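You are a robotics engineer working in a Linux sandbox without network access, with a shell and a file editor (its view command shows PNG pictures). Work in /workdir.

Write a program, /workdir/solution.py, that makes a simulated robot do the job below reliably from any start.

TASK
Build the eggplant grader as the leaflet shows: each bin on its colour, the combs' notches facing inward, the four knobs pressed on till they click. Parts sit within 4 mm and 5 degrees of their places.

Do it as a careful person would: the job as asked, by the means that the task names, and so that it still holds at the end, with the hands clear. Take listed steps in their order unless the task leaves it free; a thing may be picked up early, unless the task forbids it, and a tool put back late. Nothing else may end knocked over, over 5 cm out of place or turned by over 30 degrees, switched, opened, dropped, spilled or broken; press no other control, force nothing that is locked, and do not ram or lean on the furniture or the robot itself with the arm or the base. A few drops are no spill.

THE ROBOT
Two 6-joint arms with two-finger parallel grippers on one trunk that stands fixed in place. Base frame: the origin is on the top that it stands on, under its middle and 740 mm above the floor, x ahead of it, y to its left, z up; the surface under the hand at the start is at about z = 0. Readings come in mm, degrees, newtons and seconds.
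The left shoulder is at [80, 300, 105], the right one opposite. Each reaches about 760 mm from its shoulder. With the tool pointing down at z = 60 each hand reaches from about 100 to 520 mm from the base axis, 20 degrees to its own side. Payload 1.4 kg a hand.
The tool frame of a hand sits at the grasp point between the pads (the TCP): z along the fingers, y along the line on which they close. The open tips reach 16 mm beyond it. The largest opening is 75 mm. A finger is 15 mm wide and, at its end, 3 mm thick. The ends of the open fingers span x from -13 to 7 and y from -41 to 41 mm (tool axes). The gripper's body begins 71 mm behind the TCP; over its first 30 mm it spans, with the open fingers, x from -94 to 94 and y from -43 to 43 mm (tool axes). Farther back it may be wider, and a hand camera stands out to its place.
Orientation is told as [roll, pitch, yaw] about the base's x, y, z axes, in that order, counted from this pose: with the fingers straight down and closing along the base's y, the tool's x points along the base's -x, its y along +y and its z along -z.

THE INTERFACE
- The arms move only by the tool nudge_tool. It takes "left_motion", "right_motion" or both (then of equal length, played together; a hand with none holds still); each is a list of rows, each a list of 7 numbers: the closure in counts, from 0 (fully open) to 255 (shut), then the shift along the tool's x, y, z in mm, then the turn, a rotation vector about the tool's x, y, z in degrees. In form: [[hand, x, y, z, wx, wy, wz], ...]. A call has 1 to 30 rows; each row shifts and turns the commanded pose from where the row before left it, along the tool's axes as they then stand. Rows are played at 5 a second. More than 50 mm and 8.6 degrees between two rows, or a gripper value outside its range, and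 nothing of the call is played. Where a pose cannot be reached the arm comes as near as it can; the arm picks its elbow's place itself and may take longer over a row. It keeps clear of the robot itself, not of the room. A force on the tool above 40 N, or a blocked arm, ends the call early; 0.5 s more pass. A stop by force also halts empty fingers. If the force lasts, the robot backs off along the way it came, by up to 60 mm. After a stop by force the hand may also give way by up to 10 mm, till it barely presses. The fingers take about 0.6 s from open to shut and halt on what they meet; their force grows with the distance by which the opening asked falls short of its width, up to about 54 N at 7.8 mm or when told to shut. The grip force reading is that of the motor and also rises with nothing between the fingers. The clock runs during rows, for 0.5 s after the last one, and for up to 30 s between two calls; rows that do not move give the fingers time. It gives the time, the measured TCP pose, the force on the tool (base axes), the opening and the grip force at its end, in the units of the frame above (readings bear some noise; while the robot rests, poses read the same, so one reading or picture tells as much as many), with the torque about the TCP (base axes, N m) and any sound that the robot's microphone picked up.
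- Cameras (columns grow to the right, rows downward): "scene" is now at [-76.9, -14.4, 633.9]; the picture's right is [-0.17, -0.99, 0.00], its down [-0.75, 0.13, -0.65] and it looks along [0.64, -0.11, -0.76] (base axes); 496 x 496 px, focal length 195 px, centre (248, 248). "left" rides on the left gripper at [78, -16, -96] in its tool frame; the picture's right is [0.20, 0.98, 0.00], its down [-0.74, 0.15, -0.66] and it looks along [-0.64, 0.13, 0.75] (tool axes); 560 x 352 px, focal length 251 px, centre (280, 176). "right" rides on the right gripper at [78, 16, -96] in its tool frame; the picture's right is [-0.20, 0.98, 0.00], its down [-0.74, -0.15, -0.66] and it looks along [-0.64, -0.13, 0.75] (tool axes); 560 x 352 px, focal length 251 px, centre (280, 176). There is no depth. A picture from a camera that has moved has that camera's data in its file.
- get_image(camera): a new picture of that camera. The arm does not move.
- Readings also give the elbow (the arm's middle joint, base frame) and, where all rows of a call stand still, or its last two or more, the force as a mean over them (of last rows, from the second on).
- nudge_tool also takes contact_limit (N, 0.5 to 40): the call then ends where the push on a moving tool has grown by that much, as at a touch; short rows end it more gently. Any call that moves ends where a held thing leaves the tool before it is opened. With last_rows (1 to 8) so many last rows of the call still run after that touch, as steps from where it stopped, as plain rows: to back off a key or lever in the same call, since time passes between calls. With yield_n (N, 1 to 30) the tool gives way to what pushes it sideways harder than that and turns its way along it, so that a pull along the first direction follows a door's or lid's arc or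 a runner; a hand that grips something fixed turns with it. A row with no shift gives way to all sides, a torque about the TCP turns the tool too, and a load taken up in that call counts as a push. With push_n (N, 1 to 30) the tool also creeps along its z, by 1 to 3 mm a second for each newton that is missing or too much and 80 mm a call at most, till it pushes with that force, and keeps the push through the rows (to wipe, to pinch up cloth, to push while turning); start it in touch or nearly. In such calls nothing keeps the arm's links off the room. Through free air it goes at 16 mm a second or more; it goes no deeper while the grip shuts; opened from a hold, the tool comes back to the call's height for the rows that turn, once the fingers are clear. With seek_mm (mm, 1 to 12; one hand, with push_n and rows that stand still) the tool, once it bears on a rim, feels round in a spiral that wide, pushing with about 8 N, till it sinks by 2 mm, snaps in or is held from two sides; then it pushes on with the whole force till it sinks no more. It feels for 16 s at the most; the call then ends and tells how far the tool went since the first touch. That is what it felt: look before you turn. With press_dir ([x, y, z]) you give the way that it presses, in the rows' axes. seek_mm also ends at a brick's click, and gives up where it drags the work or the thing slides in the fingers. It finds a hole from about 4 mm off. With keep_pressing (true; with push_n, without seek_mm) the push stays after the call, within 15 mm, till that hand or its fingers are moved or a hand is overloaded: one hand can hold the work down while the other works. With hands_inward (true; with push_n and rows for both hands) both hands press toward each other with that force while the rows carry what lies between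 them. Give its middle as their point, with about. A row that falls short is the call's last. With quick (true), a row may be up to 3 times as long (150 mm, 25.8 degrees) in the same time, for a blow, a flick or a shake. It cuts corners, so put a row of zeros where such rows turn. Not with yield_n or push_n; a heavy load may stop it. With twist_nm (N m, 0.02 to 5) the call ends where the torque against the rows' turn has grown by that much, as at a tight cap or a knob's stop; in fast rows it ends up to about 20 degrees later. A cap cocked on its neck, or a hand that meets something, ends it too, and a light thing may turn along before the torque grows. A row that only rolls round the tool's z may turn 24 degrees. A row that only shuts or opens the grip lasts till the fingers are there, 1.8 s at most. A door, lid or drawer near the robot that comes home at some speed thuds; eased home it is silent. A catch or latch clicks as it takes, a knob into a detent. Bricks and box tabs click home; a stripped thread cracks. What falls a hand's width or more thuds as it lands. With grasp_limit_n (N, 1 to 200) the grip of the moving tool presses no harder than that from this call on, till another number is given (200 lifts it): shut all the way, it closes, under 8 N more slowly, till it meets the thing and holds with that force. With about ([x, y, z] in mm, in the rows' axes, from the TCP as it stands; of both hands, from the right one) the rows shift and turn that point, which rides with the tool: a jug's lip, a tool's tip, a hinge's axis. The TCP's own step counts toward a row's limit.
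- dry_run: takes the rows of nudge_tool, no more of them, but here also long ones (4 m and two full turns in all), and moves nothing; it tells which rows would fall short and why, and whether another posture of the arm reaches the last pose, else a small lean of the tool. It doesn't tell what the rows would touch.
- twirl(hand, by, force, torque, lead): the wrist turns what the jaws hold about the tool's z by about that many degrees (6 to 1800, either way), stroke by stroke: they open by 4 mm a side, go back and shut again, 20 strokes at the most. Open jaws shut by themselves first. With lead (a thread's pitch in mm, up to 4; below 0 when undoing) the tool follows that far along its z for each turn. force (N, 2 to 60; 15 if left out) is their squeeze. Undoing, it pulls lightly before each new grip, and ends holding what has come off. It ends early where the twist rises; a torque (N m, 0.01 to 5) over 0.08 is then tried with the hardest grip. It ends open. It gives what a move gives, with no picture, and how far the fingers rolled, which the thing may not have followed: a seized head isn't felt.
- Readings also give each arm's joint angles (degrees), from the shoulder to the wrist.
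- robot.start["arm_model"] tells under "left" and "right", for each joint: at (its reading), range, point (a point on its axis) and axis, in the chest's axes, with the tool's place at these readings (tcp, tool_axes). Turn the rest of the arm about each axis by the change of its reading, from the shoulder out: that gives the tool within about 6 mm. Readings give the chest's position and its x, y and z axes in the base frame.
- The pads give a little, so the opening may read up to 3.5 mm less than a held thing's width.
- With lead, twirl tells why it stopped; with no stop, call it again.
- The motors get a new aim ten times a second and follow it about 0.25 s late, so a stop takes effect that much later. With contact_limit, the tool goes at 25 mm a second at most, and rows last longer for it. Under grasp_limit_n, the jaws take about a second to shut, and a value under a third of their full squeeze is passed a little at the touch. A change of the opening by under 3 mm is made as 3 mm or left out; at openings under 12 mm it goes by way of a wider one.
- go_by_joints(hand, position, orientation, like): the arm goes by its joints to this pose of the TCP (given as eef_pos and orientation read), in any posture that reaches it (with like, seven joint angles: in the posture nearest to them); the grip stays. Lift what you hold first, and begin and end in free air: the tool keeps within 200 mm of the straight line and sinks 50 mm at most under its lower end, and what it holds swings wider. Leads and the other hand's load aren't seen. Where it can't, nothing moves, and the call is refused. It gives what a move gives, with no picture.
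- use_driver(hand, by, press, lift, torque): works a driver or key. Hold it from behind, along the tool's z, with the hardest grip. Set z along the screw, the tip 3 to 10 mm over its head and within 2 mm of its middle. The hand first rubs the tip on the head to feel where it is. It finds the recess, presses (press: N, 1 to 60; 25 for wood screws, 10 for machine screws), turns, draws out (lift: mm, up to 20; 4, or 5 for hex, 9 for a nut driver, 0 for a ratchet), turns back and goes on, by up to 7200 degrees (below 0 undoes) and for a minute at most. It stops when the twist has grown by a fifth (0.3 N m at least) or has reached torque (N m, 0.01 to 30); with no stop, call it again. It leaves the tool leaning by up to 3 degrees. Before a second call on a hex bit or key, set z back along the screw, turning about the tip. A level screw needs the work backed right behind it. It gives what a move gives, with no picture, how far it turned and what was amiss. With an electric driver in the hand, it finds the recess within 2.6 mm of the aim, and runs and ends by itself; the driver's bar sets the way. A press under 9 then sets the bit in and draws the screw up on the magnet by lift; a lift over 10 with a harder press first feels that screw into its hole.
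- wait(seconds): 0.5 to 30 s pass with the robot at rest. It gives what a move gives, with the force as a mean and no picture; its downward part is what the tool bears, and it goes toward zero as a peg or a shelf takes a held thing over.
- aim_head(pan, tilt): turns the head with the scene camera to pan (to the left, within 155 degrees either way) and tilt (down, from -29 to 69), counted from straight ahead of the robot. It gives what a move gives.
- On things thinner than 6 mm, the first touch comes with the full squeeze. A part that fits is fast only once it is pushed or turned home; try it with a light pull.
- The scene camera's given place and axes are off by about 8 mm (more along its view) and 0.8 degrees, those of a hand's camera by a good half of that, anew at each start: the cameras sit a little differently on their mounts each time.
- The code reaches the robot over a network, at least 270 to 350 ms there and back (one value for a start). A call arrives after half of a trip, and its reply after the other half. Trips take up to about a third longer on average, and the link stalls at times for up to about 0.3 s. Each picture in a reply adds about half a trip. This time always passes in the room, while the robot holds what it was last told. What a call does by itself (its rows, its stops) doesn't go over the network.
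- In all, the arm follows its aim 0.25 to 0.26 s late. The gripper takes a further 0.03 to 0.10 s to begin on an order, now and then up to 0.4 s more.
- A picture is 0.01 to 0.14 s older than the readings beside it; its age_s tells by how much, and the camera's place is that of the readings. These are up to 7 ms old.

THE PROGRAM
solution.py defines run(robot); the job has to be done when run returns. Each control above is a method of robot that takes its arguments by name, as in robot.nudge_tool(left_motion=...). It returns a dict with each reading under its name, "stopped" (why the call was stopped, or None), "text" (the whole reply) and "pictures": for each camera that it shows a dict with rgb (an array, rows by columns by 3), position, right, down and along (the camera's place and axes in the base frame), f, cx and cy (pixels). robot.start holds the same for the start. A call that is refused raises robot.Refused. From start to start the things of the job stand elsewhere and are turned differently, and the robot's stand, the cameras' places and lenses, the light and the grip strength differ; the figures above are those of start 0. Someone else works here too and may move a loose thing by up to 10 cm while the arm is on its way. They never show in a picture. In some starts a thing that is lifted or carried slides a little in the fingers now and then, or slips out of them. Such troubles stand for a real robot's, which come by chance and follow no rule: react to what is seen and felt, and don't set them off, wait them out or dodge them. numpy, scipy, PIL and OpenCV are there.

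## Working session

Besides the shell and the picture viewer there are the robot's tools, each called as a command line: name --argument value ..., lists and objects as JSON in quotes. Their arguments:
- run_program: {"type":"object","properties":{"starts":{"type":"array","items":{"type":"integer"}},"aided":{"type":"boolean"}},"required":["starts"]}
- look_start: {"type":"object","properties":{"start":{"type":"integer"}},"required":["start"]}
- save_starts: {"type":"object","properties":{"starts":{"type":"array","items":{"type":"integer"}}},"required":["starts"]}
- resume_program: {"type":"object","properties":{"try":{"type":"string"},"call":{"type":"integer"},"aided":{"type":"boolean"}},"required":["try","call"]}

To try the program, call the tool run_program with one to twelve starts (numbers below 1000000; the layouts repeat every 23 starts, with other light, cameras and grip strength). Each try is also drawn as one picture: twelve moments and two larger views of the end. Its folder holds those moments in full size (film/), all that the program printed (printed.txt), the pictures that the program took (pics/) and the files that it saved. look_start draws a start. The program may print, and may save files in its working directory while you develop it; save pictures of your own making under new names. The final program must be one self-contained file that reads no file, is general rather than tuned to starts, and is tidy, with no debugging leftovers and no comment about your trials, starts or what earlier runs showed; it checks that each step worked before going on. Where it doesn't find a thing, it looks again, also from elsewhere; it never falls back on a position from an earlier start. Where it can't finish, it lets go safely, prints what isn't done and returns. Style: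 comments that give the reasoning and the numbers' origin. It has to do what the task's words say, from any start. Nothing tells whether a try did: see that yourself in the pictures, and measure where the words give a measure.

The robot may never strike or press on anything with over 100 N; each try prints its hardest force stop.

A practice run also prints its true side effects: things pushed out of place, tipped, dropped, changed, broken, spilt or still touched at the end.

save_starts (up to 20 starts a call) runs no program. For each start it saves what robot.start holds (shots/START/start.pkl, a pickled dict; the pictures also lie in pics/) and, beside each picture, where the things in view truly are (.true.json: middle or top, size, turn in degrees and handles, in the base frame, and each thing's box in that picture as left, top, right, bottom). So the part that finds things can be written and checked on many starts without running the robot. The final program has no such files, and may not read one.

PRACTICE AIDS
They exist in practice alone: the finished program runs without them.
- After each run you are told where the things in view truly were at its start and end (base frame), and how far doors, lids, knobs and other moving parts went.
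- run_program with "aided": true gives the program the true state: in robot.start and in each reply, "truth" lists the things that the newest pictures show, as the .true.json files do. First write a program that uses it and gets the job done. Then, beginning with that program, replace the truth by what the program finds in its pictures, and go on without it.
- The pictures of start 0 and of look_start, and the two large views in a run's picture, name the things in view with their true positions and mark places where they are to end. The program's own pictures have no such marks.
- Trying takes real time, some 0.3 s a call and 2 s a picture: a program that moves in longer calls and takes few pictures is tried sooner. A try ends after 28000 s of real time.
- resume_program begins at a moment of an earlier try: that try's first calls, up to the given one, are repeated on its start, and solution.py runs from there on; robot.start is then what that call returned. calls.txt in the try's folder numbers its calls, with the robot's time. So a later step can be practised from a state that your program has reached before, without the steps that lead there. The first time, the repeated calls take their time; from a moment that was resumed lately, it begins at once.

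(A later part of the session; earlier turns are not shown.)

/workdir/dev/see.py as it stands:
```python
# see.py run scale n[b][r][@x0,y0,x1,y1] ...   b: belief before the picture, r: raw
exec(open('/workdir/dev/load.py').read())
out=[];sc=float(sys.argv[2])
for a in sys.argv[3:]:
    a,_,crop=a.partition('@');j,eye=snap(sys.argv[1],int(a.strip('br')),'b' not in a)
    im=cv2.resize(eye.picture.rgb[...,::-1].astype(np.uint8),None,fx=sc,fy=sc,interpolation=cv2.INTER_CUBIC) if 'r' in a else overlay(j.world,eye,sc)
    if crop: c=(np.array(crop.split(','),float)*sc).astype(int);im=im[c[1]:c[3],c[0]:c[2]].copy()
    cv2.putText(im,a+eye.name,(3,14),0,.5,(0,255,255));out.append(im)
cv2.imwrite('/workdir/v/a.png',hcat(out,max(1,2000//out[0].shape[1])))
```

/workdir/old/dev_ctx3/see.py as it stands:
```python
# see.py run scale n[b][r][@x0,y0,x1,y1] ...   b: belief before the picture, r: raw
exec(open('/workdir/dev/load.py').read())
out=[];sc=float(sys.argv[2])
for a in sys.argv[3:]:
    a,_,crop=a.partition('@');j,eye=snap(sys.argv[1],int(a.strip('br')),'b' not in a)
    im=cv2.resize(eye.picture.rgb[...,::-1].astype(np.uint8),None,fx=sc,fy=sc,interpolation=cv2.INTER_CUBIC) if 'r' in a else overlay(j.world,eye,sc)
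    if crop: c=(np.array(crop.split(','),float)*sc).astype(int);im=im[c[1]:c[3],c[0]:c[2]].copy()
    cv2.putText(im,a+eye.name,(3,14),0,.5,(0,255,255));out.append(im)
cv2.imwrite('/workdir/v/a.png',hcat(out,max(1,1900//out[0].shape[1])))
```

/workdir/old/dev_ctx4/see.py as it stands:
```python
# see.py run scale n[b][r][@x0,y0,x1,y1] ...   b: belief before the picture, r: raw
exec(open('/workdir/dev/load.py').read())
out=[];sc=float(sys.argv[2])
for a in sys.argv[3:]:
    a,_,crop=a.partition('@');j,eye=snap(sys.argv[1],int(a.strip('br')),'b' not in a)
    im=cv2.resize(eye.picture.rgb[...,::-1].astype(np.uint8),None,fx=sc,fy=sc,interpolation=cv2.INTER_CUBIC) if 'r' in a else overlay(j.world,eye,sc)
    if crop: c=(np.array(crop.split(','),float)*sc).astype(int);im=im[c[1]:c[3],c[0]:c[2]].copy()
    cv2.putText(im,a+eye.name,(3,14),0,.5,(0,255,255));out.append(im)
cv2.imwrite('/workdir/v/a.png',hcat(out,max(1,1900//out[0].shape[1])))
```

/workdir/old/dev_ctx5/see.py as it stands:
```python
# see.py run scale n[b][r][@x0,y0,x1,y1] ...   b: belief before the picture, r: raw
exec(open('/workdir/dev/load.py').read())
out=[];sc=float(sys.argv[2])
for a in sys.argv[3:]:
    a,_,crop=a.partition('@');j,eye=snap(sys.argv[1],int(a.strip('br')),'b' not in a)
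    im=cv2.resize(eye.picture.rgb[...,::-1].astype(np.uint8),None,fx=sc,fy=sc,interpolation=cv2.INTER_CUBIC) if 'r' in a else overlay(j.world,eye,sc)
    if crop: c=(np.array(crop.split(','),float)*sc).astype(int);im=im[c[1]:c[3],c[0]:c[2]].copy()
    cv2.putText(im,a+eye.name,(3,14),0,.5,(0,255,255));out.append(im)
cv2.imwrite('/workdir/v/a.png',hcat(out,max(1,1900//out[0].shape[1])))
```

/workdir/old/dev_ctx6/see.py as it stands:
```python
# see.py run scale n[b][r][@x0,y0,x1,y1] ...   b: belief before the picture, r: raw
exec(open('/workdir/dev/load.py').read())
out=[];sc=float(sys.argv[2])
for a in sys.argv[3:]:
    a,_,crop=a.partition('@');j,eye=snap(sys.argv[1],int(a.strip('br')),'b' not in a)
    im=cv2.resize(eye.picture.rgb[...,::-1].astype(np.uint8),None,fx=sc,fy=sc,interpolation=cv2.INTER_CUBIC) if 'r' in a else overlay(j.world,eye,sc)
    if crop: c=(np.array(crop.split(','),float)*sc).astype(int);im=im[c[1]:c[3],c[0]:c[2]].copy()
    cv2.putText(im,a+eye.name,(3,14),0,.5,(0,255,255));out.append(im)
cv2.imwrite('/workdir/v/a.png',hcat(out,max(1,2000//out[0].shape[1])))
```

View /workdir/v/a.png

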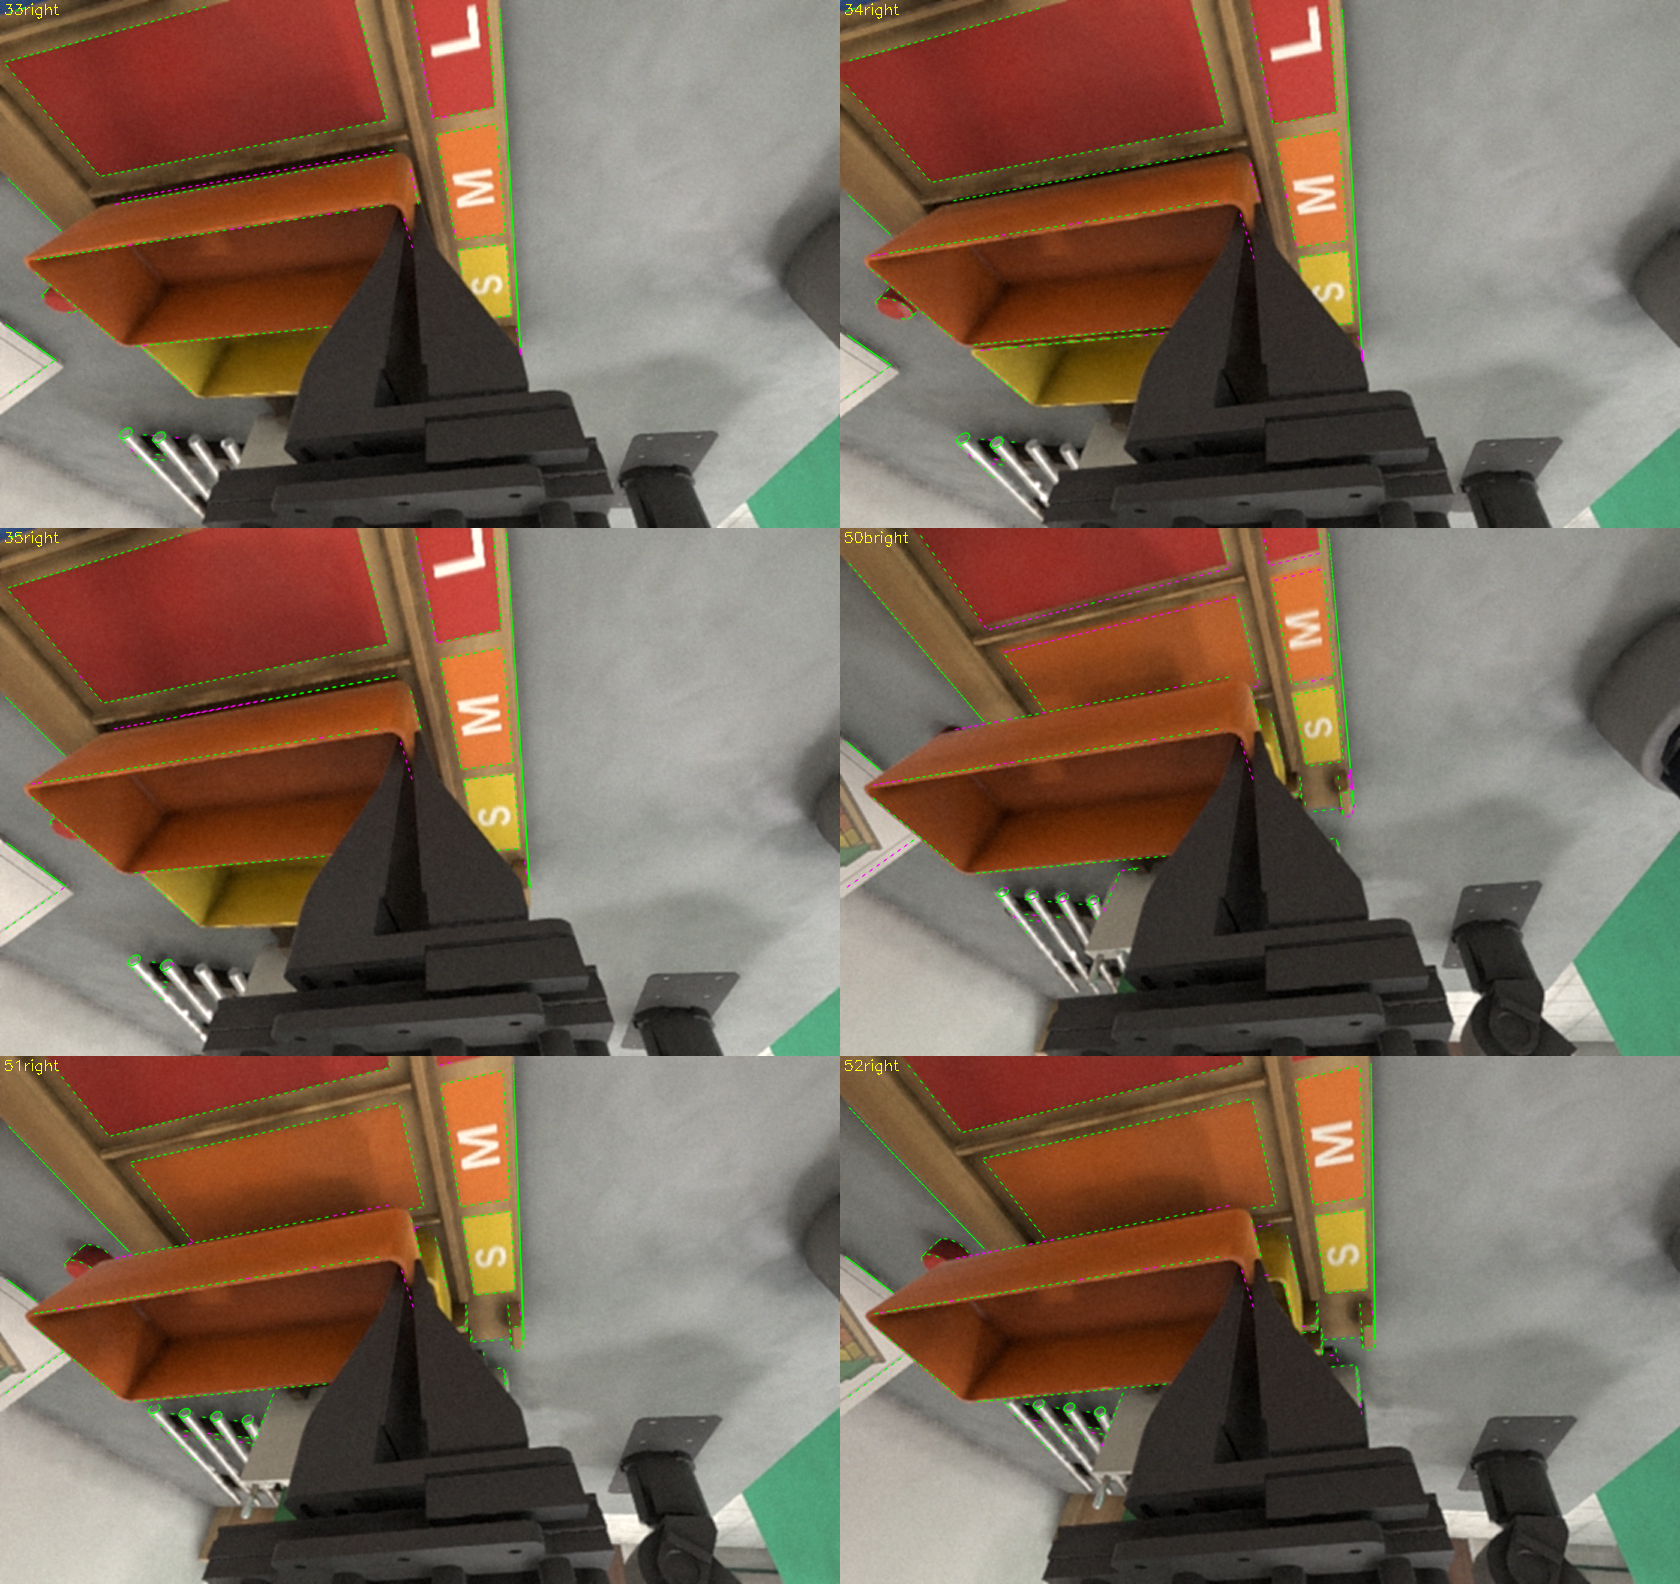

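```bash
cd /workdir; cat dev/p30*.py
```

```text
# ---------------------------------------------------------------------------
# Pictures: colours, edges, and fitting shapes to them
# ---------------------------------------------------------------------------

# A colour is told by log(R/G) and log(B/G) against the grey of the room.  Light and shade change
# how far out it lies there, but hardly its direction.
# paint: (direction in degrees, its spread, least and greatest distance from grey)
HUES = {"wood": (-60, 11, 0.22, 0.75), "yellow": (-82, 8, 0.65, 9), "orange": (-51, 9, 0.68, 9),
        "red": (-8, 15, 0.45, 9), "blue": (130, 22, 0.3, 9), "green": (-146, 20, 0.3, 9),
        "brown": (-50, 25, 0.1, 0.6)}
GREY_REACH = 0.2             # greys lie within this distance of the room's grey
POINT_NOISE = 0.5            # pixels: scatter of a point on an edge
EDGE_NOISE = 0.2             # pixels: error that all points of an edge share
CREASE_NOISE = 0.6           # the same for an edge within one tone, which a chamfer or a glint shifts
MIRROR_NOISE = 0.4           # mm, on top of that for steel: near its outline it mirrors what lies behind it
UNSEEN_MARK = 0.2            # a hidden mark scores more than one that is seen to be missing


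def ramp(x, low, high):
    return np.clip((x - low) / (high - low), 0.0, 1.0)


class Picture:
    """A picture with its camera."""

    def __init__(self, data):
        self.rgb = np.asarray(data["rgb"], np.float32)
        self.height, self.width = self.rgb.shape[:2]
        self.f = data["f"]
        self.centre = np.array([data["cx"], data["cy"]]) - 0.5      # pixel middles are at halves
        axes = np.array([data["right"], data["down"], data["along"]]).T
        self.camera = pose(data["position"], Rotation.from_matrix(axes).as_matrix())
        pixels = self.rgb[::3, ::3].reshape(-1, 3)
        level = pixels.max(1)
        greys = pixels[(np.ptp(pixels, axis=1) < 0.22 * level) & (level > 70) & (level < 235)]
        grey = np.median(greys if len(greys) > 200 else pixels, axis=0)
        self.balance = grey[1] / grey
        self.grey = grey[1]

    def project(self, points):
        """Pixels of points given in the camera's axes."""
        return self.centre + self.f * points[..., :2] / np.maximum(points[..., 2:], 1e-3)

    def rays(self, pixels):
        pixels = np.asarray(pixels, float)
        return np.concatenate([(pixels - self.centre) / self.f, np.ones_like(pixels[..., :1])], -1)

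    def silhouette(self, corners):
        """Polygon that a convex solid covers; corners behind the camera are drawn in front of it."""
        pixels = self.project(np.maximum(corners, [-np.inf, -np.inf, 8]))
        return cv2.convexHull(np.round(pixels).astype(np.int32))

    def inside(self, pixels, border=2):
        return ((pixels >= border) & (pixels <= [self.width - 1 - border, self.height - 1 - border])).all(-1)

    def colours(self, pixels):
        flat_pixels = pixels.reshape(len(pixels), -1, 2).astype(np.float32)
        values = cv2.remap(self.rgb, flat_pixels[..., 0], flat_pixels[..., 1], cv2.INTER_CUBIC,
                           borderMode=cv2.BORDER_REPLICATE)
        return np.maximum(values, 0).reshape(pixels.shape[:-1] + (3,))

    def like(self, paint, colours=None):
        """How well colours (default: all pixels) fit a paint, from 0 to 1."""
        c = (self.rgb if colours is None else colours) * self.balance + 4.0
        a, b = np.log(c[..., 0] / c[..., 1]), np.log(c[..., 2] / c[..., 1])
        strength = np.hypot(a, b)
        if paint in HUES:
            hue, spread, least, most = HUES[paint]
            off = wrap(np.degrees(np.arctan2(b, a)) - hue) / spread
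            return (np.exp(-0.5 * off ** 4) * ramp(strength, 0.7 * least, 1.1 * least)
                    * ramp(strength, 1.3 * most, 0.95 * most))
        fit = ramp(strength, 1.7 * GREY_REACH, 0.8 * GREY_REACH)
        light = c[..., 1] / self.grey
        if paint in ("black", "robot"):
            return fit * ramp(light, 0.95, 0.65)
        return fit * ramp(light, 0.25, 0.45)

    def standing_out(self, paint):
        """A map that is higher by about 1 on that paint than on the table beside it."""
        if paint in HUES:
            return self.like(paint)
        # Things are lighter or darker than the table by a factor of e ** 0.4 or more.
        light = np.log(self.rgb.mean(2) + 8) / 0.4
        colourful = np.max([self.like(hue) for hue in HUES if hue != "brown"], 0)
        return (-light if paint == "black" else light) - 1.5 * colourful


class Outline:
    """The points on the edges of bodies that a camera should see."""

    SPACING = 5.0                # pixels between points along an edge

    def __init__(self, picture, bodies, wanted, balls):
        """bodies: [(shape, pose in the camera)], the last one upright; wanted: numbers; balls: what else hides."""
        self.picture = picture
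        self._sample(bodies, wanted)
        self._keep(~behind_balls(self.points, balls))
        self._drop_hidden(bodies)
        _, edge, counts = np.unique(self.body * 1000 + self.edge, return_inverse=True, return_counts=True)
        self.fellows = counts[edge]
        # Shading shifts all points of an edge alike, so a long edge is worth less than their sum.
        self.faint = TONE[self.sides[0]] == TONE[self.sides[1]]
        mirror = (self.sides == PAINT["steel"]).any(0) * MIRROR_NOISE * picture.f / self.points[:, 2]
        self.variance = POINT_NOISE ** 2 + self.fellows * (np.where(self.faint, CREASE_NOISE, EDGE_NOISE) ** 2 + mirror ** 2)

    def _keep(self, rows):
        for name in ("body", "edge", "local", "points", "pixels", "across"):
            setattr(self, name, getattr(self, name)[rows])

    def _sample(self, bodies, wanted):
        pic, columns = self.picture, []
        for number in wanted:
            shape, T = bodies[number]
            edges = shape.outline(inv(T)[:3, 3], bodies[-1][1][:3, 2] @ T[:3, :3])
            ends = apply(T, edges)
            # Steps that look equally long from where each edge is nearest
            nearest = np.maximum(ends[..., 2].min(1), 0.5 * ends[..., 2].mean(1)).clip(40)
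            length = np.linalg.norm(ends[:, 1] - ends[:, 0], axis=1) * pic.f / nearest
            on_screen = np.linalg.norm(np.diff(pic.project(ends), axis=1)[:, 0], axis=1)
            counts = np.maximum(np.minimum(length, on_screen) / self.SPACING, 1).astype(int)
            edge = np.repeat(np.arange(len(edges)), counts)
            share = (np.arange(len(edge)) - np.repeat(np.cumsum(counts) - counts, counts) + 0.5) / counts[edge]
            step = edges[edge, 1] - edges[edge, 0]
            local = edges[edge, 0] + share[:, None] * step
            columns.append((np.full(len(edge), number), edge, local, apply(T, local),
                            apply(T, local + 0.1 * unit(step))))
        self.body, self.edge, self.local, self.points, ahead = map(np.concatenate, zip(*columns))
        self.pixels = pic.project(self.points)
        along = unit(pic.project(ahead) - self.pixels)
        self.across = np.c_[-along[:, 1], along[:, 0]]
        self._keep((self.points[:, 2] > 20) & pic.inside(self.pixels, 4))

    def _drop_hidden(self, bodies):
        """Keep points in plain view where the paint, the face or the depth changes across the edge."""
        n = len(self.pixels)
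        offsets = np.array([0.0, -1.2, 1.2, -4.0, 4.0])
        rays = self.picture.rays(self.pixels + offsets[:, None, None] * self.across)
        depth, paint, normal, owner = (v.reshape((5, n) + v.shape[1:]) for v in cast(bodies, rays.reshape(-1, 3)))
        z = self.points[:, 2]
        in_view = depth[0] > z - 1.5 - 0.004 * z
        # Something else in front and close by may lie a little off where it is believed to be.
        in_view &= ~((owner[1:] != self.body) & (depth[1:] < z - 15)).any(0)
        with np.errstate(invalid="ignore"):
            changes = ((paint[1] != paint[2]) | ((normal[1] * normal[2]).sum(1) < 0.85)
                       | (np.abs(depth[1] - depth[2]) > 25))
        rows = in_view & changes & ((owner[1] == self.body) | (owner[2] == self.body))
        self.sides = paint[1:3, rows]
        self._keep(rows)

    def offsets(self, poses):
        """How far across its edge each point has moved with the bodies at these poses (pixels)."""
        T = np.asarray(poses)[self.body]
        points = np.einsum("nij,nj->ni", T[:, :3, :3], self.local) + T[:, :3, 3]
        return ((self.picture.project(points) - self.pixels) * self.across).sum(1)

    def information(self, rows, frame):
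        """What those points tell about a common shift (mm) and turn (degrees) in frame's axes."""
        p, across = self.points[rows], self.across[rows]
        slope = np.c_[across, -(across * p[:, :2]).sum(1) / p[:, 2]] * self.picture.f / p[:, 2:]
        slope = slope @ frame[:3, :3]
        J = np.c_[slope, np.radians(np.cross(apply(inv(frame), p), slope))]
        return J.T @ (J / self.variance[rows, None])


class Matches(Outline):
    """Those points, each with the picture's edges that it may be."""

    CHOICES = 3

    def search(self, reach):
        """Find the steps in colour across each point, and rate them by the colours on both sides."""
        pic, n = self.picture, len(self.pixels)
        self.found = np.zeros((n, self.CHOICES))
        self.quality = np.zeros((n, self.CHOICES))
        if n == 0:
            return
        s = np.arange(-reach - 4, reach + 4.01, 0.5)
        along = np.c_[self.across[:, 1], -self.across[:, 0]]
        grid = (self.pixels[:, None, None] + s[None, :, None, None] * self.across[:, None, None]
                + np.array([-1.6, -0.8, 0, 0.8, 1.6])[None, None, :, None] * along[:, None, None])
        profile = pic.colours(grid).mean(2)
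        slope = np.linalg.norm(gaussian_filter1d(profile, 1.5, axis=1, order=1), axis=2) * 2
        smooth = gaussian_filter1d(profile, 1.2, axis=1)
        side = [np.roll(smooth, 4, 1), np.roll(smooth, -4, 1)]        # 2 px before and beyond
        fits = np.ones((2, 2) + slope.shape)                          # [paint's side, colour's side]
        for k in range(2):
            for number in np.unique(self.sides[k]):
                rows = self.sides[k] == number
                for j in range(2):
                    fits[k, j, rows] = pic.like(PAINTS[number], side[j][rows])
        # What is believed to be table may be any other thing in the room.
        floor = np.where(self.sides == PAINT["table"], 0.3, 0.05)[..., None]
        rating = np.maximum(fits[0, 0], floor[0]) * np.maximum(fits[1, 1], floor[1])
        vivid = np.isin(self.sides, [PAINT[p] for p in HUES if p != "brown"])
        differ = self.sides[0] != self.sides[1]
        for k in range(2):
            rows = differ & vivid[k]
            rating[rows] *= 1 - 0.9 * fits[k, 1 - k, rows]
        dark = np.isin(self.sides, [PAINT["black"], PAINT["robot"]])
        rising = np.sign(side[1].sum(2) - side[0].sum(2))
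        rating[rising * (dark[0].astype(int) - dark[1])[:, None] < 0] *= 0.1
        contrast = slope / (smooth.mean(2) + 40)
        rating *= ramp(contrast, 0.012, 0.1)
        left, right = np.roll(slope, 1, 1), np.roll(slope, -1, 1)
        peak = (slope > left) & (slope >= right) & (np.abs(s) <= reach) & pic.inside(grid[:, :, 2])
        place = s + 0.25 * (right - left) / np.maximum(2 * slope - left - right, 1e-6)
        rating = np.where(peak, rating, 0)
        best = np.argsort(-rating, axis=1)[:, :self.CHOICES]
        self.quality = np.take_along_axis(rating, best, 1)
        self.found = np.take_along_axis(np.where(peak, place, 0), best, 1)

    def assign(self, offsets, blur):
        """The likeliest offset of each point, and how sure it is that it has found its edge."""
        odds = self.quality * np.exp(-0.5 * ((self.found - offsets[:, None]) / blur[:, None]) ** 2)
        total = odds.sum(1)
        return (odds * self.found).sum(1) / np.maximum(total, 1e-12), total / (total + 0.08)


class Fit:
    """Parameters w, of unit spread about 0 beforehand, that lay bodies on the edges in a picture.

    place(w) gives the poses of all shapes in the camera; worth tells how much each of them counts.
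    Each point first takes any edge within blur pixels, or its own uncertainty; then ever nearer ones.
    """

    FINAL_BLUR = 0.8

    def __init__(self, picture, shapes, worth, balls, place, w, blur):
        size = len(w)
        for count in range(4):
            matches = Matches(picture, list(zip(shapes, place(w))), np.nonzero(worth)[0], balls)
            variance = matches.variance / worth[matches.body]
            J = jacobian(lambda v: matches.offsets(place(v)), w)
            leeway = 1 + 2.5 * np.linalg.norm(J, axis=1)
            blur = min(blur, leeway.max(initial=1))
            fine = blur < 1.5
            matches.search(int(2 * blur) + 2)
            for _ in range(4):
                now = matches.offsets(place(w))
                aim, sure = matches.assign(now, np.minimum(blur, leeway))
                weight = sure / np.maximum(variance, (0.6 * np.minimum(blur, leeway)) ** 2)
                H = J.T @ (J * weight[:, None]) + np.eye(size)
                w = w + np.linalg.solve(H, J.T @ (weight * (aim - now)) - w)
                blur = max(0.75 * blur, self.FINAL_BLUR)
            if fine and count:
                break
        self.w, self.cov, self.matches = w, np.linalg.inv(H), matches
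        self.sure = matches.assign(matches.offsets(place(w)), np.ones(len(J)))[1]

    def support(self, bodies):
        """How many points of these bodies were in view, and what share of their edges was found.

        Short edges count nearly as much as long ones: only they show a slide along the long ones.
        """
        rows = np.isin(self.matches.body, bodies)
        weight = (self.matches.fellows ** -0.6 * np.where(self.matches.faint, 0.4, 1))[rows]
        return int(rows.sum()), float(weight @ self.sure[rows] / max(weight.sum(), 1e-9))


def jacobian(function, x, step=1e-3):
    y = function(x)
    return np.array([(function(x + step * e) - y) / step for e in np.eye(len(x))]).T.reshape(len(y), len(x))


def search(picture, camera, marks, hidden, area, grain, period):
    """The likeliest level poses (score, x, y, yaw) of a thing with these marks, best first.

    The picture is laid on level planes at the marks' heights.  Where all heights of a mark show its
    paint, there is the thing's footprint, from whichever side it is seen.  hidden(paint, height)
    masks pixels that tell nothing; area is ((x from, to), (y from, to)); period is that of its yaw.
    """
    points = np.array([mark[2:] for mark in marks], float)[..., :2]
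    radius = np.linalg.norm(points, axis=2).max()
    pad = int(radius / grain) + 2
    xs, ys = (np.arange(a - pad * grain, b + (pad + 1) * grain, grain) for a, b in area)
    plane = np.stack(np.meshgrid(xs, ys, 0.0, indexing="ij"), -1)[:, :, 0]
    standing_out = lru_cache(picture.standing_out)

    @lru_cache
    def footprint(paint, heights):
        values = np.where(hidden(paint, min(heights)), np.nan, standing_out(paint)).astype(np.float32)
        layers = []
        for z in heights:
            seen = apply(inv(camera), plane + z * UP)
            pixels = np.where(seen[..., 2:] > 30, picture.project(seen), -9).astype(np.float32)
            layers.append(cv2.remap(values, pixels[..., 0], pixels[..., 1], cv2.INTER_LINEAR, borderValue=np.nan))
        return np.fmin.reduce(layers)

    maps = [[footprint(paint, tuple(round(p[2] + z) for z in heights)) for p in pair] for paint, heights, *pair in marks]
    size = len(xs) - 2 * pad, len(ys) - 2 * pad
    best, best_yaw = np.full(size, -1.0, np.float32), np.zeros(size)
    for yaw in np.linspace(0, period, int(np.radians(period) * radius / (1.4 * grain)) + 1, endpoint=False):
        steps = np.round(points @ rot("z", yaw)[:2, :2].T / grain).astype(int) + pad
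        score = np.zeros(size, np.float32)
        for layers, pair in zip(maps, steps):
            on, beside = (layer[i:i + size[0], j:j + size[1]] for layer, (i, j) in zip(layers, pair))
            contrast = np.clip(on - beside, -0.3, 1)
            score += np.where(np.isnan(contrast), UNSEEN_MARK, contrast)
        best_yaw[score > best] = yaw
        best = np.maximum(best, score)
    best /= len(marks)
    peaks = []
    for _ in range(5):
        i, j = np.unravel_index(best.argmax(), size)
        peaks.append((float(best[i, j]), xs[i + pad], ys[j + pad], best_yaw[i, j]))
        cv2.circle(best, (int(j), int(i)), int(14 / grain), -1.0, -1)
    return peaks


def best_guess(picture, marks, place, size, random):
    """Parameters w, of unit spread, for which the pose place(w) lays marks on their paint.

    Coarser than a Fit but not misled by the wrong edges: it draws ever closer around the best draws.
    """
    points = np.array([[point + np.mean(heights) * UP for point in pair] for _, heights, *pair in marks])
    paints = np.array([mark[0] for mark in marks])
    maps = {paint: cv2.GaussianBlur(picture.standing_out(paint).astype(np.float32), (0, 0), 2) for paint in set(paints)}

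    def pixels(w):
        return picture.project(apply(place(w), points)).ravel()

    mean, width = np.zeros(size), 1.3 * np.eye(size)
    for _ in range(5):
        steps = random.normal(size=(1500, size)) @ width.T
        at = (pixels(mean) + steps @ jacobian(pixels, mean).T).reshape(len(steps), -1, 2, 2).astype(np.float32)
        score = -0.05 * ((mean + steps) ** 2).sum(1)
        for paint, values in maps.items():
            on, beside = (cv2.remap(values, *np.moveaxis(at[:, paints == paint, k], -1, 0), cv2.INTER_LINEAR,
                                    borderValue=np.nan) for k in (0, 1))
            score += np.nan_to_num(np.clip(on - beside, -0.3, 1), nan=UNSEEN_MARK).sum(1)
        best = steps[np.argsort(-score)[:40]]
        mean, width = mean + best.mean(0), np.linalg.cholesky(np.cov(best.T) + 1e-3 * np.eye(size))
    return mean
```

```bash
cd /workdir; cat dev/p20*.py; sed -n '/^def bin_shape/,/^def comb_shape/p' dev/p25*.py; sed -n 1,45p dev/p25*.py
```

```text
# ---------------------------------------------------------------------------
# Shapes: convex solids that hide and collide, and edges to find in pictures
# ---------------------------------------------------------------------------

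MAX_PLANES = 12
PAINTS = ("table", "wood", "yellow", "orange", "red", "blue", "green", "white", "black",
          "steel", "brown", "robot")
PAINT = {name: i for i, name in enumerate(PAINTS)}
LOOK_ALIKE = {"steel": "white", "brown": "black", "robot": "black"}
TONE = np.array([PAINT[LOOK_ALIKE.get(name, name)] for name in PAINTS])


def hull_planes(corners):
    """Outward planes (n, d; n.x + d <= 0 inside) of a convex solid."""
    planes = ConvexHull(corners).equations
    same = np.abs(planes[:, None] - planes[None]).max(-1) < 1e-5
    return planes[~np.tril(same, -1).any(1)]


def box_corners(x, y, z):
    return np.array([(a, b, c) for a in x for b in y for c in z], float)


def ring(centre, radius, count=10):
    """Points of a level circle."""
    a = np.arange(count) * 2 * np.pi / count
    return np.asarray(centre, float) + radius * np.c_[np.cos(a), np.sin(a), 0 * a]


BALL_CORNERS = np.concatenate([ring((0, 0, np.sin(a)), np.cos(a)) for a in np.radians([-70, -35, 0, 35, 70])])


def dotted(points, spacing):
    """Points along a polyline, no farther apart than spacing."""
    points = np.asarray(points, float)
    pieces = [np.linspace(a, b, int(np.linalg.norm(b - a) / spacing) + 1, endpoint=False)
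              for a, b in zip(points, points[1:])]
    return np.concatenate(pieces + [points[-1:]])


class Shape:
    """A rigid part in its own axes."""

    def __init__(self):
        self.corners = []
        self.planes = np.zeros((0, MAX_PLANES, 4))
        self.paints = []
        self.low, self.high = np.full(3, np.inf), np.full(3, -np.inf)
        self.edges = []          # (from, to)
        self.rims = []           # tops of thin walls, whose far edge stands out: (from, to, wall outward)
        self.rounds = []         # cylinders, whose outline depends on the view: (from, to, radius)
        self.marks = []          # what to search for: (paint, heights above, point on it, point beside it)

    def solid(self, corners, paint):
        corners = np.asarray(corners, float)
        planes = hull_planes(corners)
        self.corners.append(corners)
        self.planes = np.concatenate([self.planes, planes[None, np.arange(MAX_PLANES) % len(planes)]])
        self.paints.append(PAINT[paint])
        self.low, self.high = np.minimum(self.low, corners.min(0)), np.maximum(self.high, corners.max(0))

    def line(self, points, closed=False):
        points = np.asarray(points, float)
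        for i in range(len(points) - (not closed)):
            self.edges.append((points[i], points[(i + 1) % len(points)]))

    def rectangle(self, x, y, z):
        self.line([(x[0], y[0], z), (x[1], y[0], z), (x[1], y[1], z), (x[0], y[1], z)], closed=True)

    def uprights(self, x, y, z):
        for a in x:
            for b in y:
                self.line([(a, b, z[0]), (a, b, z[1])])

    def box(self, x, y, z, paint):
        self.solid(box_corners(x, y, z), paint)

    def block(self, x, y, z, paint):
        """A box with its upper and upright edges."""
        self.box(x, y, z, paint)
        self.rectangle(x, y, z[1])
        self.uprights(x, y, z)

    def post(self, x, y, z, radius, paint):
        """Upright cylinder."""
        self.solid(np.r_[ring((x, y, z[0]), radius), ring((x, y, z[1]), radius)], paint)
        self.rounds.append((np.array([x, y, z[0]], float), np.array([x, y, z[1]], float), radius))

    def mark(self, x, y, heights, paint, margin, count):
        """Mark a rectangle that is long in y by pairs of points, margin inside and outside its sides."""
        inset = min(margin, (x[1] - x[0]) / 2)
        for side in (0, 1):
            out = 2 * side - 1
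            for b in np.linspace(y[0], y[1], 2 * count + 1)[1::2]:
                self.marks.append((paint, heights, (x[side] - out * inset, b, 0), (x[side] + out * margin, b, 0)))
            for a in np.linspace(x[0] + inset, x[1] - inset, count // 2 + 2)[1:-1]:
                self.marks.append((paint, heights, (a, y[side] - out * margin, 0), (a, y[side] + out * margin, 0)))

    def hull(self):
        return box_corners(*zip(self.low, self.high))

    def outline(self, eye, up):
        """All edges as seen from eye, as an array (n, 2, 3); eye and up are in the shape's axes."""
        edges = list(self.edges)
        for a, b, wall in np.array(self.rims, float):
            edges.append(np.array([a, b]) - wall * (np.dot(eye - a, wall) > 0))
        for a, b, radius in self.rounds:
            axis = unit(b - a)
            to_eye = eye - a - axis * np.dot(eye - a, axis)
            c = min(radius / max(np.linalg.norm(to_eye), 1e-6), 1.0)
            to_eye = unit(to_eye)
            for side in (-1, 1):
                off = radius * (c * to_eye + side * np.sqrt(1 - c * c) * np.cross(axis, to_eye))
                if off @ up > -0.55 * radius:      # a rod's underside mirrors the table, so it has no outline
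                    edges.append((a + off, b + off))
        return np.array(edges).reshape(-1, 2, 3)

    def distance(self, points, enough):
        """How far points are from the shape at least; beyond enough, just from its bounding box."""
        far = np.linalg.norm(np.maximum(np.maximum(self.low - points, points - self.high), 0), axis=-1)
        near = far < enough
        if near.any():
            planes = self.planes.reshape(-1, 4).astype(np.float32)
            heights = points[near].astype(np.float32) @ planes[:, :3].T + planes[:, 3]
            exact = heights.reshape(len(heights), -1, MAX_PLANES).max(2).min(1)
            far[near] = np.where(far[near] > 0, np.maximum(far[near], exact), exact)
        return far


def cast(bodies, rays):
    """First hit of rays from the origin on bodies [(shape, pose)].

    Gives the ray parameter, the paint, the face's normal and the body's number (-1: none).
    """
    depth = np.full(len(rays), np.inf)
    paint = np.zeros(len(rays), int)
    normal = np.zeros((len(rays), 3))
    owner = np.full(len(rays), -1)
    directions = unit(rays)

    def aimed_at(corners, among):
        towards = unit(corners.mean(0))
        cone = (unit(corners) @ towards).min()
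        return among[directions[among] @ towards >= cone] if cone > 0 else among

    for number, (shape, T) in enumerate(bodies):
        around = aimed_at(apply(T, shape.hull()), np.arange(len(rays)))
        for corners, planes, colour in zip(shape.corners, shape.planes, shape.paints) if len(around) else ():
            near = aimed_at(apply(T, corners), around)
            if not len(near):
                continue
            n = planes[:, :3] @ T[:3, :3].T
            slope = n @ rays[near].T
            t = (n @ T[:3, 3] - planes[:, 3])[:, None] / np.where(np.abs(slope) < 1e-9, 1e-9, slope)
            entries = np.where(slope < 0, t, -np.inf)
            enter = entries.max(0)
            hit = (enter < np.where(slope >= 0, t, np.inf).min(0)) & (enter > 0) & (enter < depth[near])
            rows = near[hit]
            depth[rows], paint[rows], owner[rows] = enter[hit], colour, number
            normal[rows] = n[entries[:, hit].argmax(0)]
    return depth, paint, normal, owner


def behind_balls(points, balls):
    """Which points are hidden from the origin by balls (rows of x, y, z, radius)."""
    reach = np.linalg.norm(points, axis=1, keepdims=True)
    along = np.clip(points / reach @ balls[:, :3].T, 0, reach)
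    apart = (balls[:, :3] ** 2).sum(1) - 2 * along * (points / reach @ balls[:, :3].T) + along ** 2
    return (apart < balls[:, 3] ** 2).any(1)
def bin_shape(colour):
    shape = Shape()
    levels = [(*BIN_RIM, BIN_HEIGHT), (*BIN_FOOT, 0)]
    shape.box((-BIN_FOOT[0], BIN_FOOT[0]), (-BIN_FOOT[1], BIN_FOOT[1]), (0, 4), colour)
    for side in (-1, 1):
        walls = [(inward, end) for inward in (0, 1.3) for end in (-1, 1)]
        shape.solid([(side * (x - t), k * (y - 2), z) for x, y, z in levels for t, k in walls], colour)
        shape.solid([(k * (x - 2), side * (y - t), z) for x, y, z in levels for t, k in walls], colour)
        for x, y, z in levels:         # the corners are rounded
            wall = 1.3 * side * (z > 0)
            shape.rims.append(((side * x, 6 - y, z), (side * x, y - 6, z), (wall, 0, 0)))
            shape.rims.append(((6 - x, side * y, z), (x - 6, side * y, z), (0, wall, 0)))
    shape.mark((-27, 27), (-74, 74), (4, 20, 36), colour, 7, 4)
    return shape


# A comb's own axes: y along it, x to the side on which its pockets are open.
COMB_TOP = {"green": 105.2, "white": 80.6}
POCKETS = {"green": (-46.1, -15.4, 15.4, 46.1), "white": (-76.0, -25.2, 25.2, 76.0)}
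POCKET_DEPTH = 12.4
POCKET_BACK = -4.75
PIN = 94.4                   # y of the pins, and of the keeper bar's holes
PIN_LENGTH = 23.0


def comb_shape(colour):


# ---------------------------------------------------------------------------
# The robot's body and the parts.  Sizes in mm, measured in close pictures.
# ---------------------------------------------------------------------------

FULL_OPENING = 75.0
TIP = 16.0                   # the fingers end this far beyond the TCP
PINCH = 9.0                  # and hold best this far beyond it


@lru_cache(maxsize=200)
def gripper_shape(opening):
    """Two fins, straight on the camera's side (+x), and the body."""
    shape = Shape()
    for side in (-1, 1):
        def at(x, out, z):
            return np.array([x, side * (opening / 2 + out), z])

        tip_in, tip_out, tip_back = at(6.1, -0.3, 14.5), at(6.1, 2.6, 14.5), at(-5.4, -0.3, 14.5)
        knee_in, knee_out, knee_back = at(6.2, 1.25, -12.2), at(6.2, 7.3, -12.2), at(-32.2, 1.25, -12.2)
        root_in, root_out, root_back = at(6.4, 3.45, -50), at(6.4, 22.8, -50), at(-94, 3.45, -50)
        shape.solid([tip_in, tip_out, tip_back, knee_in, knee_out, knee_back], "robot")
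        shape.solid([knee_in, knee_out, knee_back, root_in, root_out, root_back, at(-94, 3, -42)], "robot")
        shape.box((-94, 7), (root_in[1], root_out[1] + side), (-75, -50), "robot")
        shape.line([root_in, knee_in, tip_in, tip_out, knee_out, 0.1 * knee_out + 0.9 * root_out])
        shape.line([tip_in, tip_back, knee_back])
    shape.box((-94, 12), (-45, 45), (-100, -60), "robot")
    return shape


@lru_cache(maxsize=200)
def hand_balls(hand, opening):
    """Balls (x, y, z, radius; tool axes) that cover the hand.  Points on the fingers come last."""
    side = 1 if hand == "right" else -1
    balls = [(88, 16 * side, -108, 27), (55, 12 * side, -112, 14), (30, 9 * side, -112, 14),
             (5, 6 * side, -112, 14), (-44, 0, -112, 36), (-44, 0, -148, 36), (-84, 0, -102, 22)]
    balls += [(x, y, -75, 26) for x in (-76, -44, -12) for y in (-24, 24)]
    balls += [(x, k * (opening / 2 + out), -60, 15) for x, out in ((-5, 12), (-40, 8), (-80, 2)) for k in (-1, 1)]
    # The fin's edges as (x, outward from the pad, z): closely dotted where it goes between parts
    lower = [(7, 7.5, -12), (6.5, 2.8, TIP), (-6, 2, TIP), (-32, 3, -12), (-15, 6, -12)]
    inner = [(7, 1, -12), (6.5, 0, TIP), (-6, 0, TIP), (-32, 1, -12)]
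    upper = [(7, 12, -22), (7, 23, -50), (-40, 13, -42), (-94, 6, -40), (-60, 4, -28), (-40, 3, -18)]
    fin = np.r_[dotted(lower, 5), dotted(inner, 6), dotted(upper, 14)]
    for k in (-1, 1):
```

```bash
cd /workdir; python3 dev/see.py 25_6 3 33@0,80,320,250 34b@0,80,320,250 34@0,80,320,250 31@0,80,320,250 && echo ok
```

```text
ok
```

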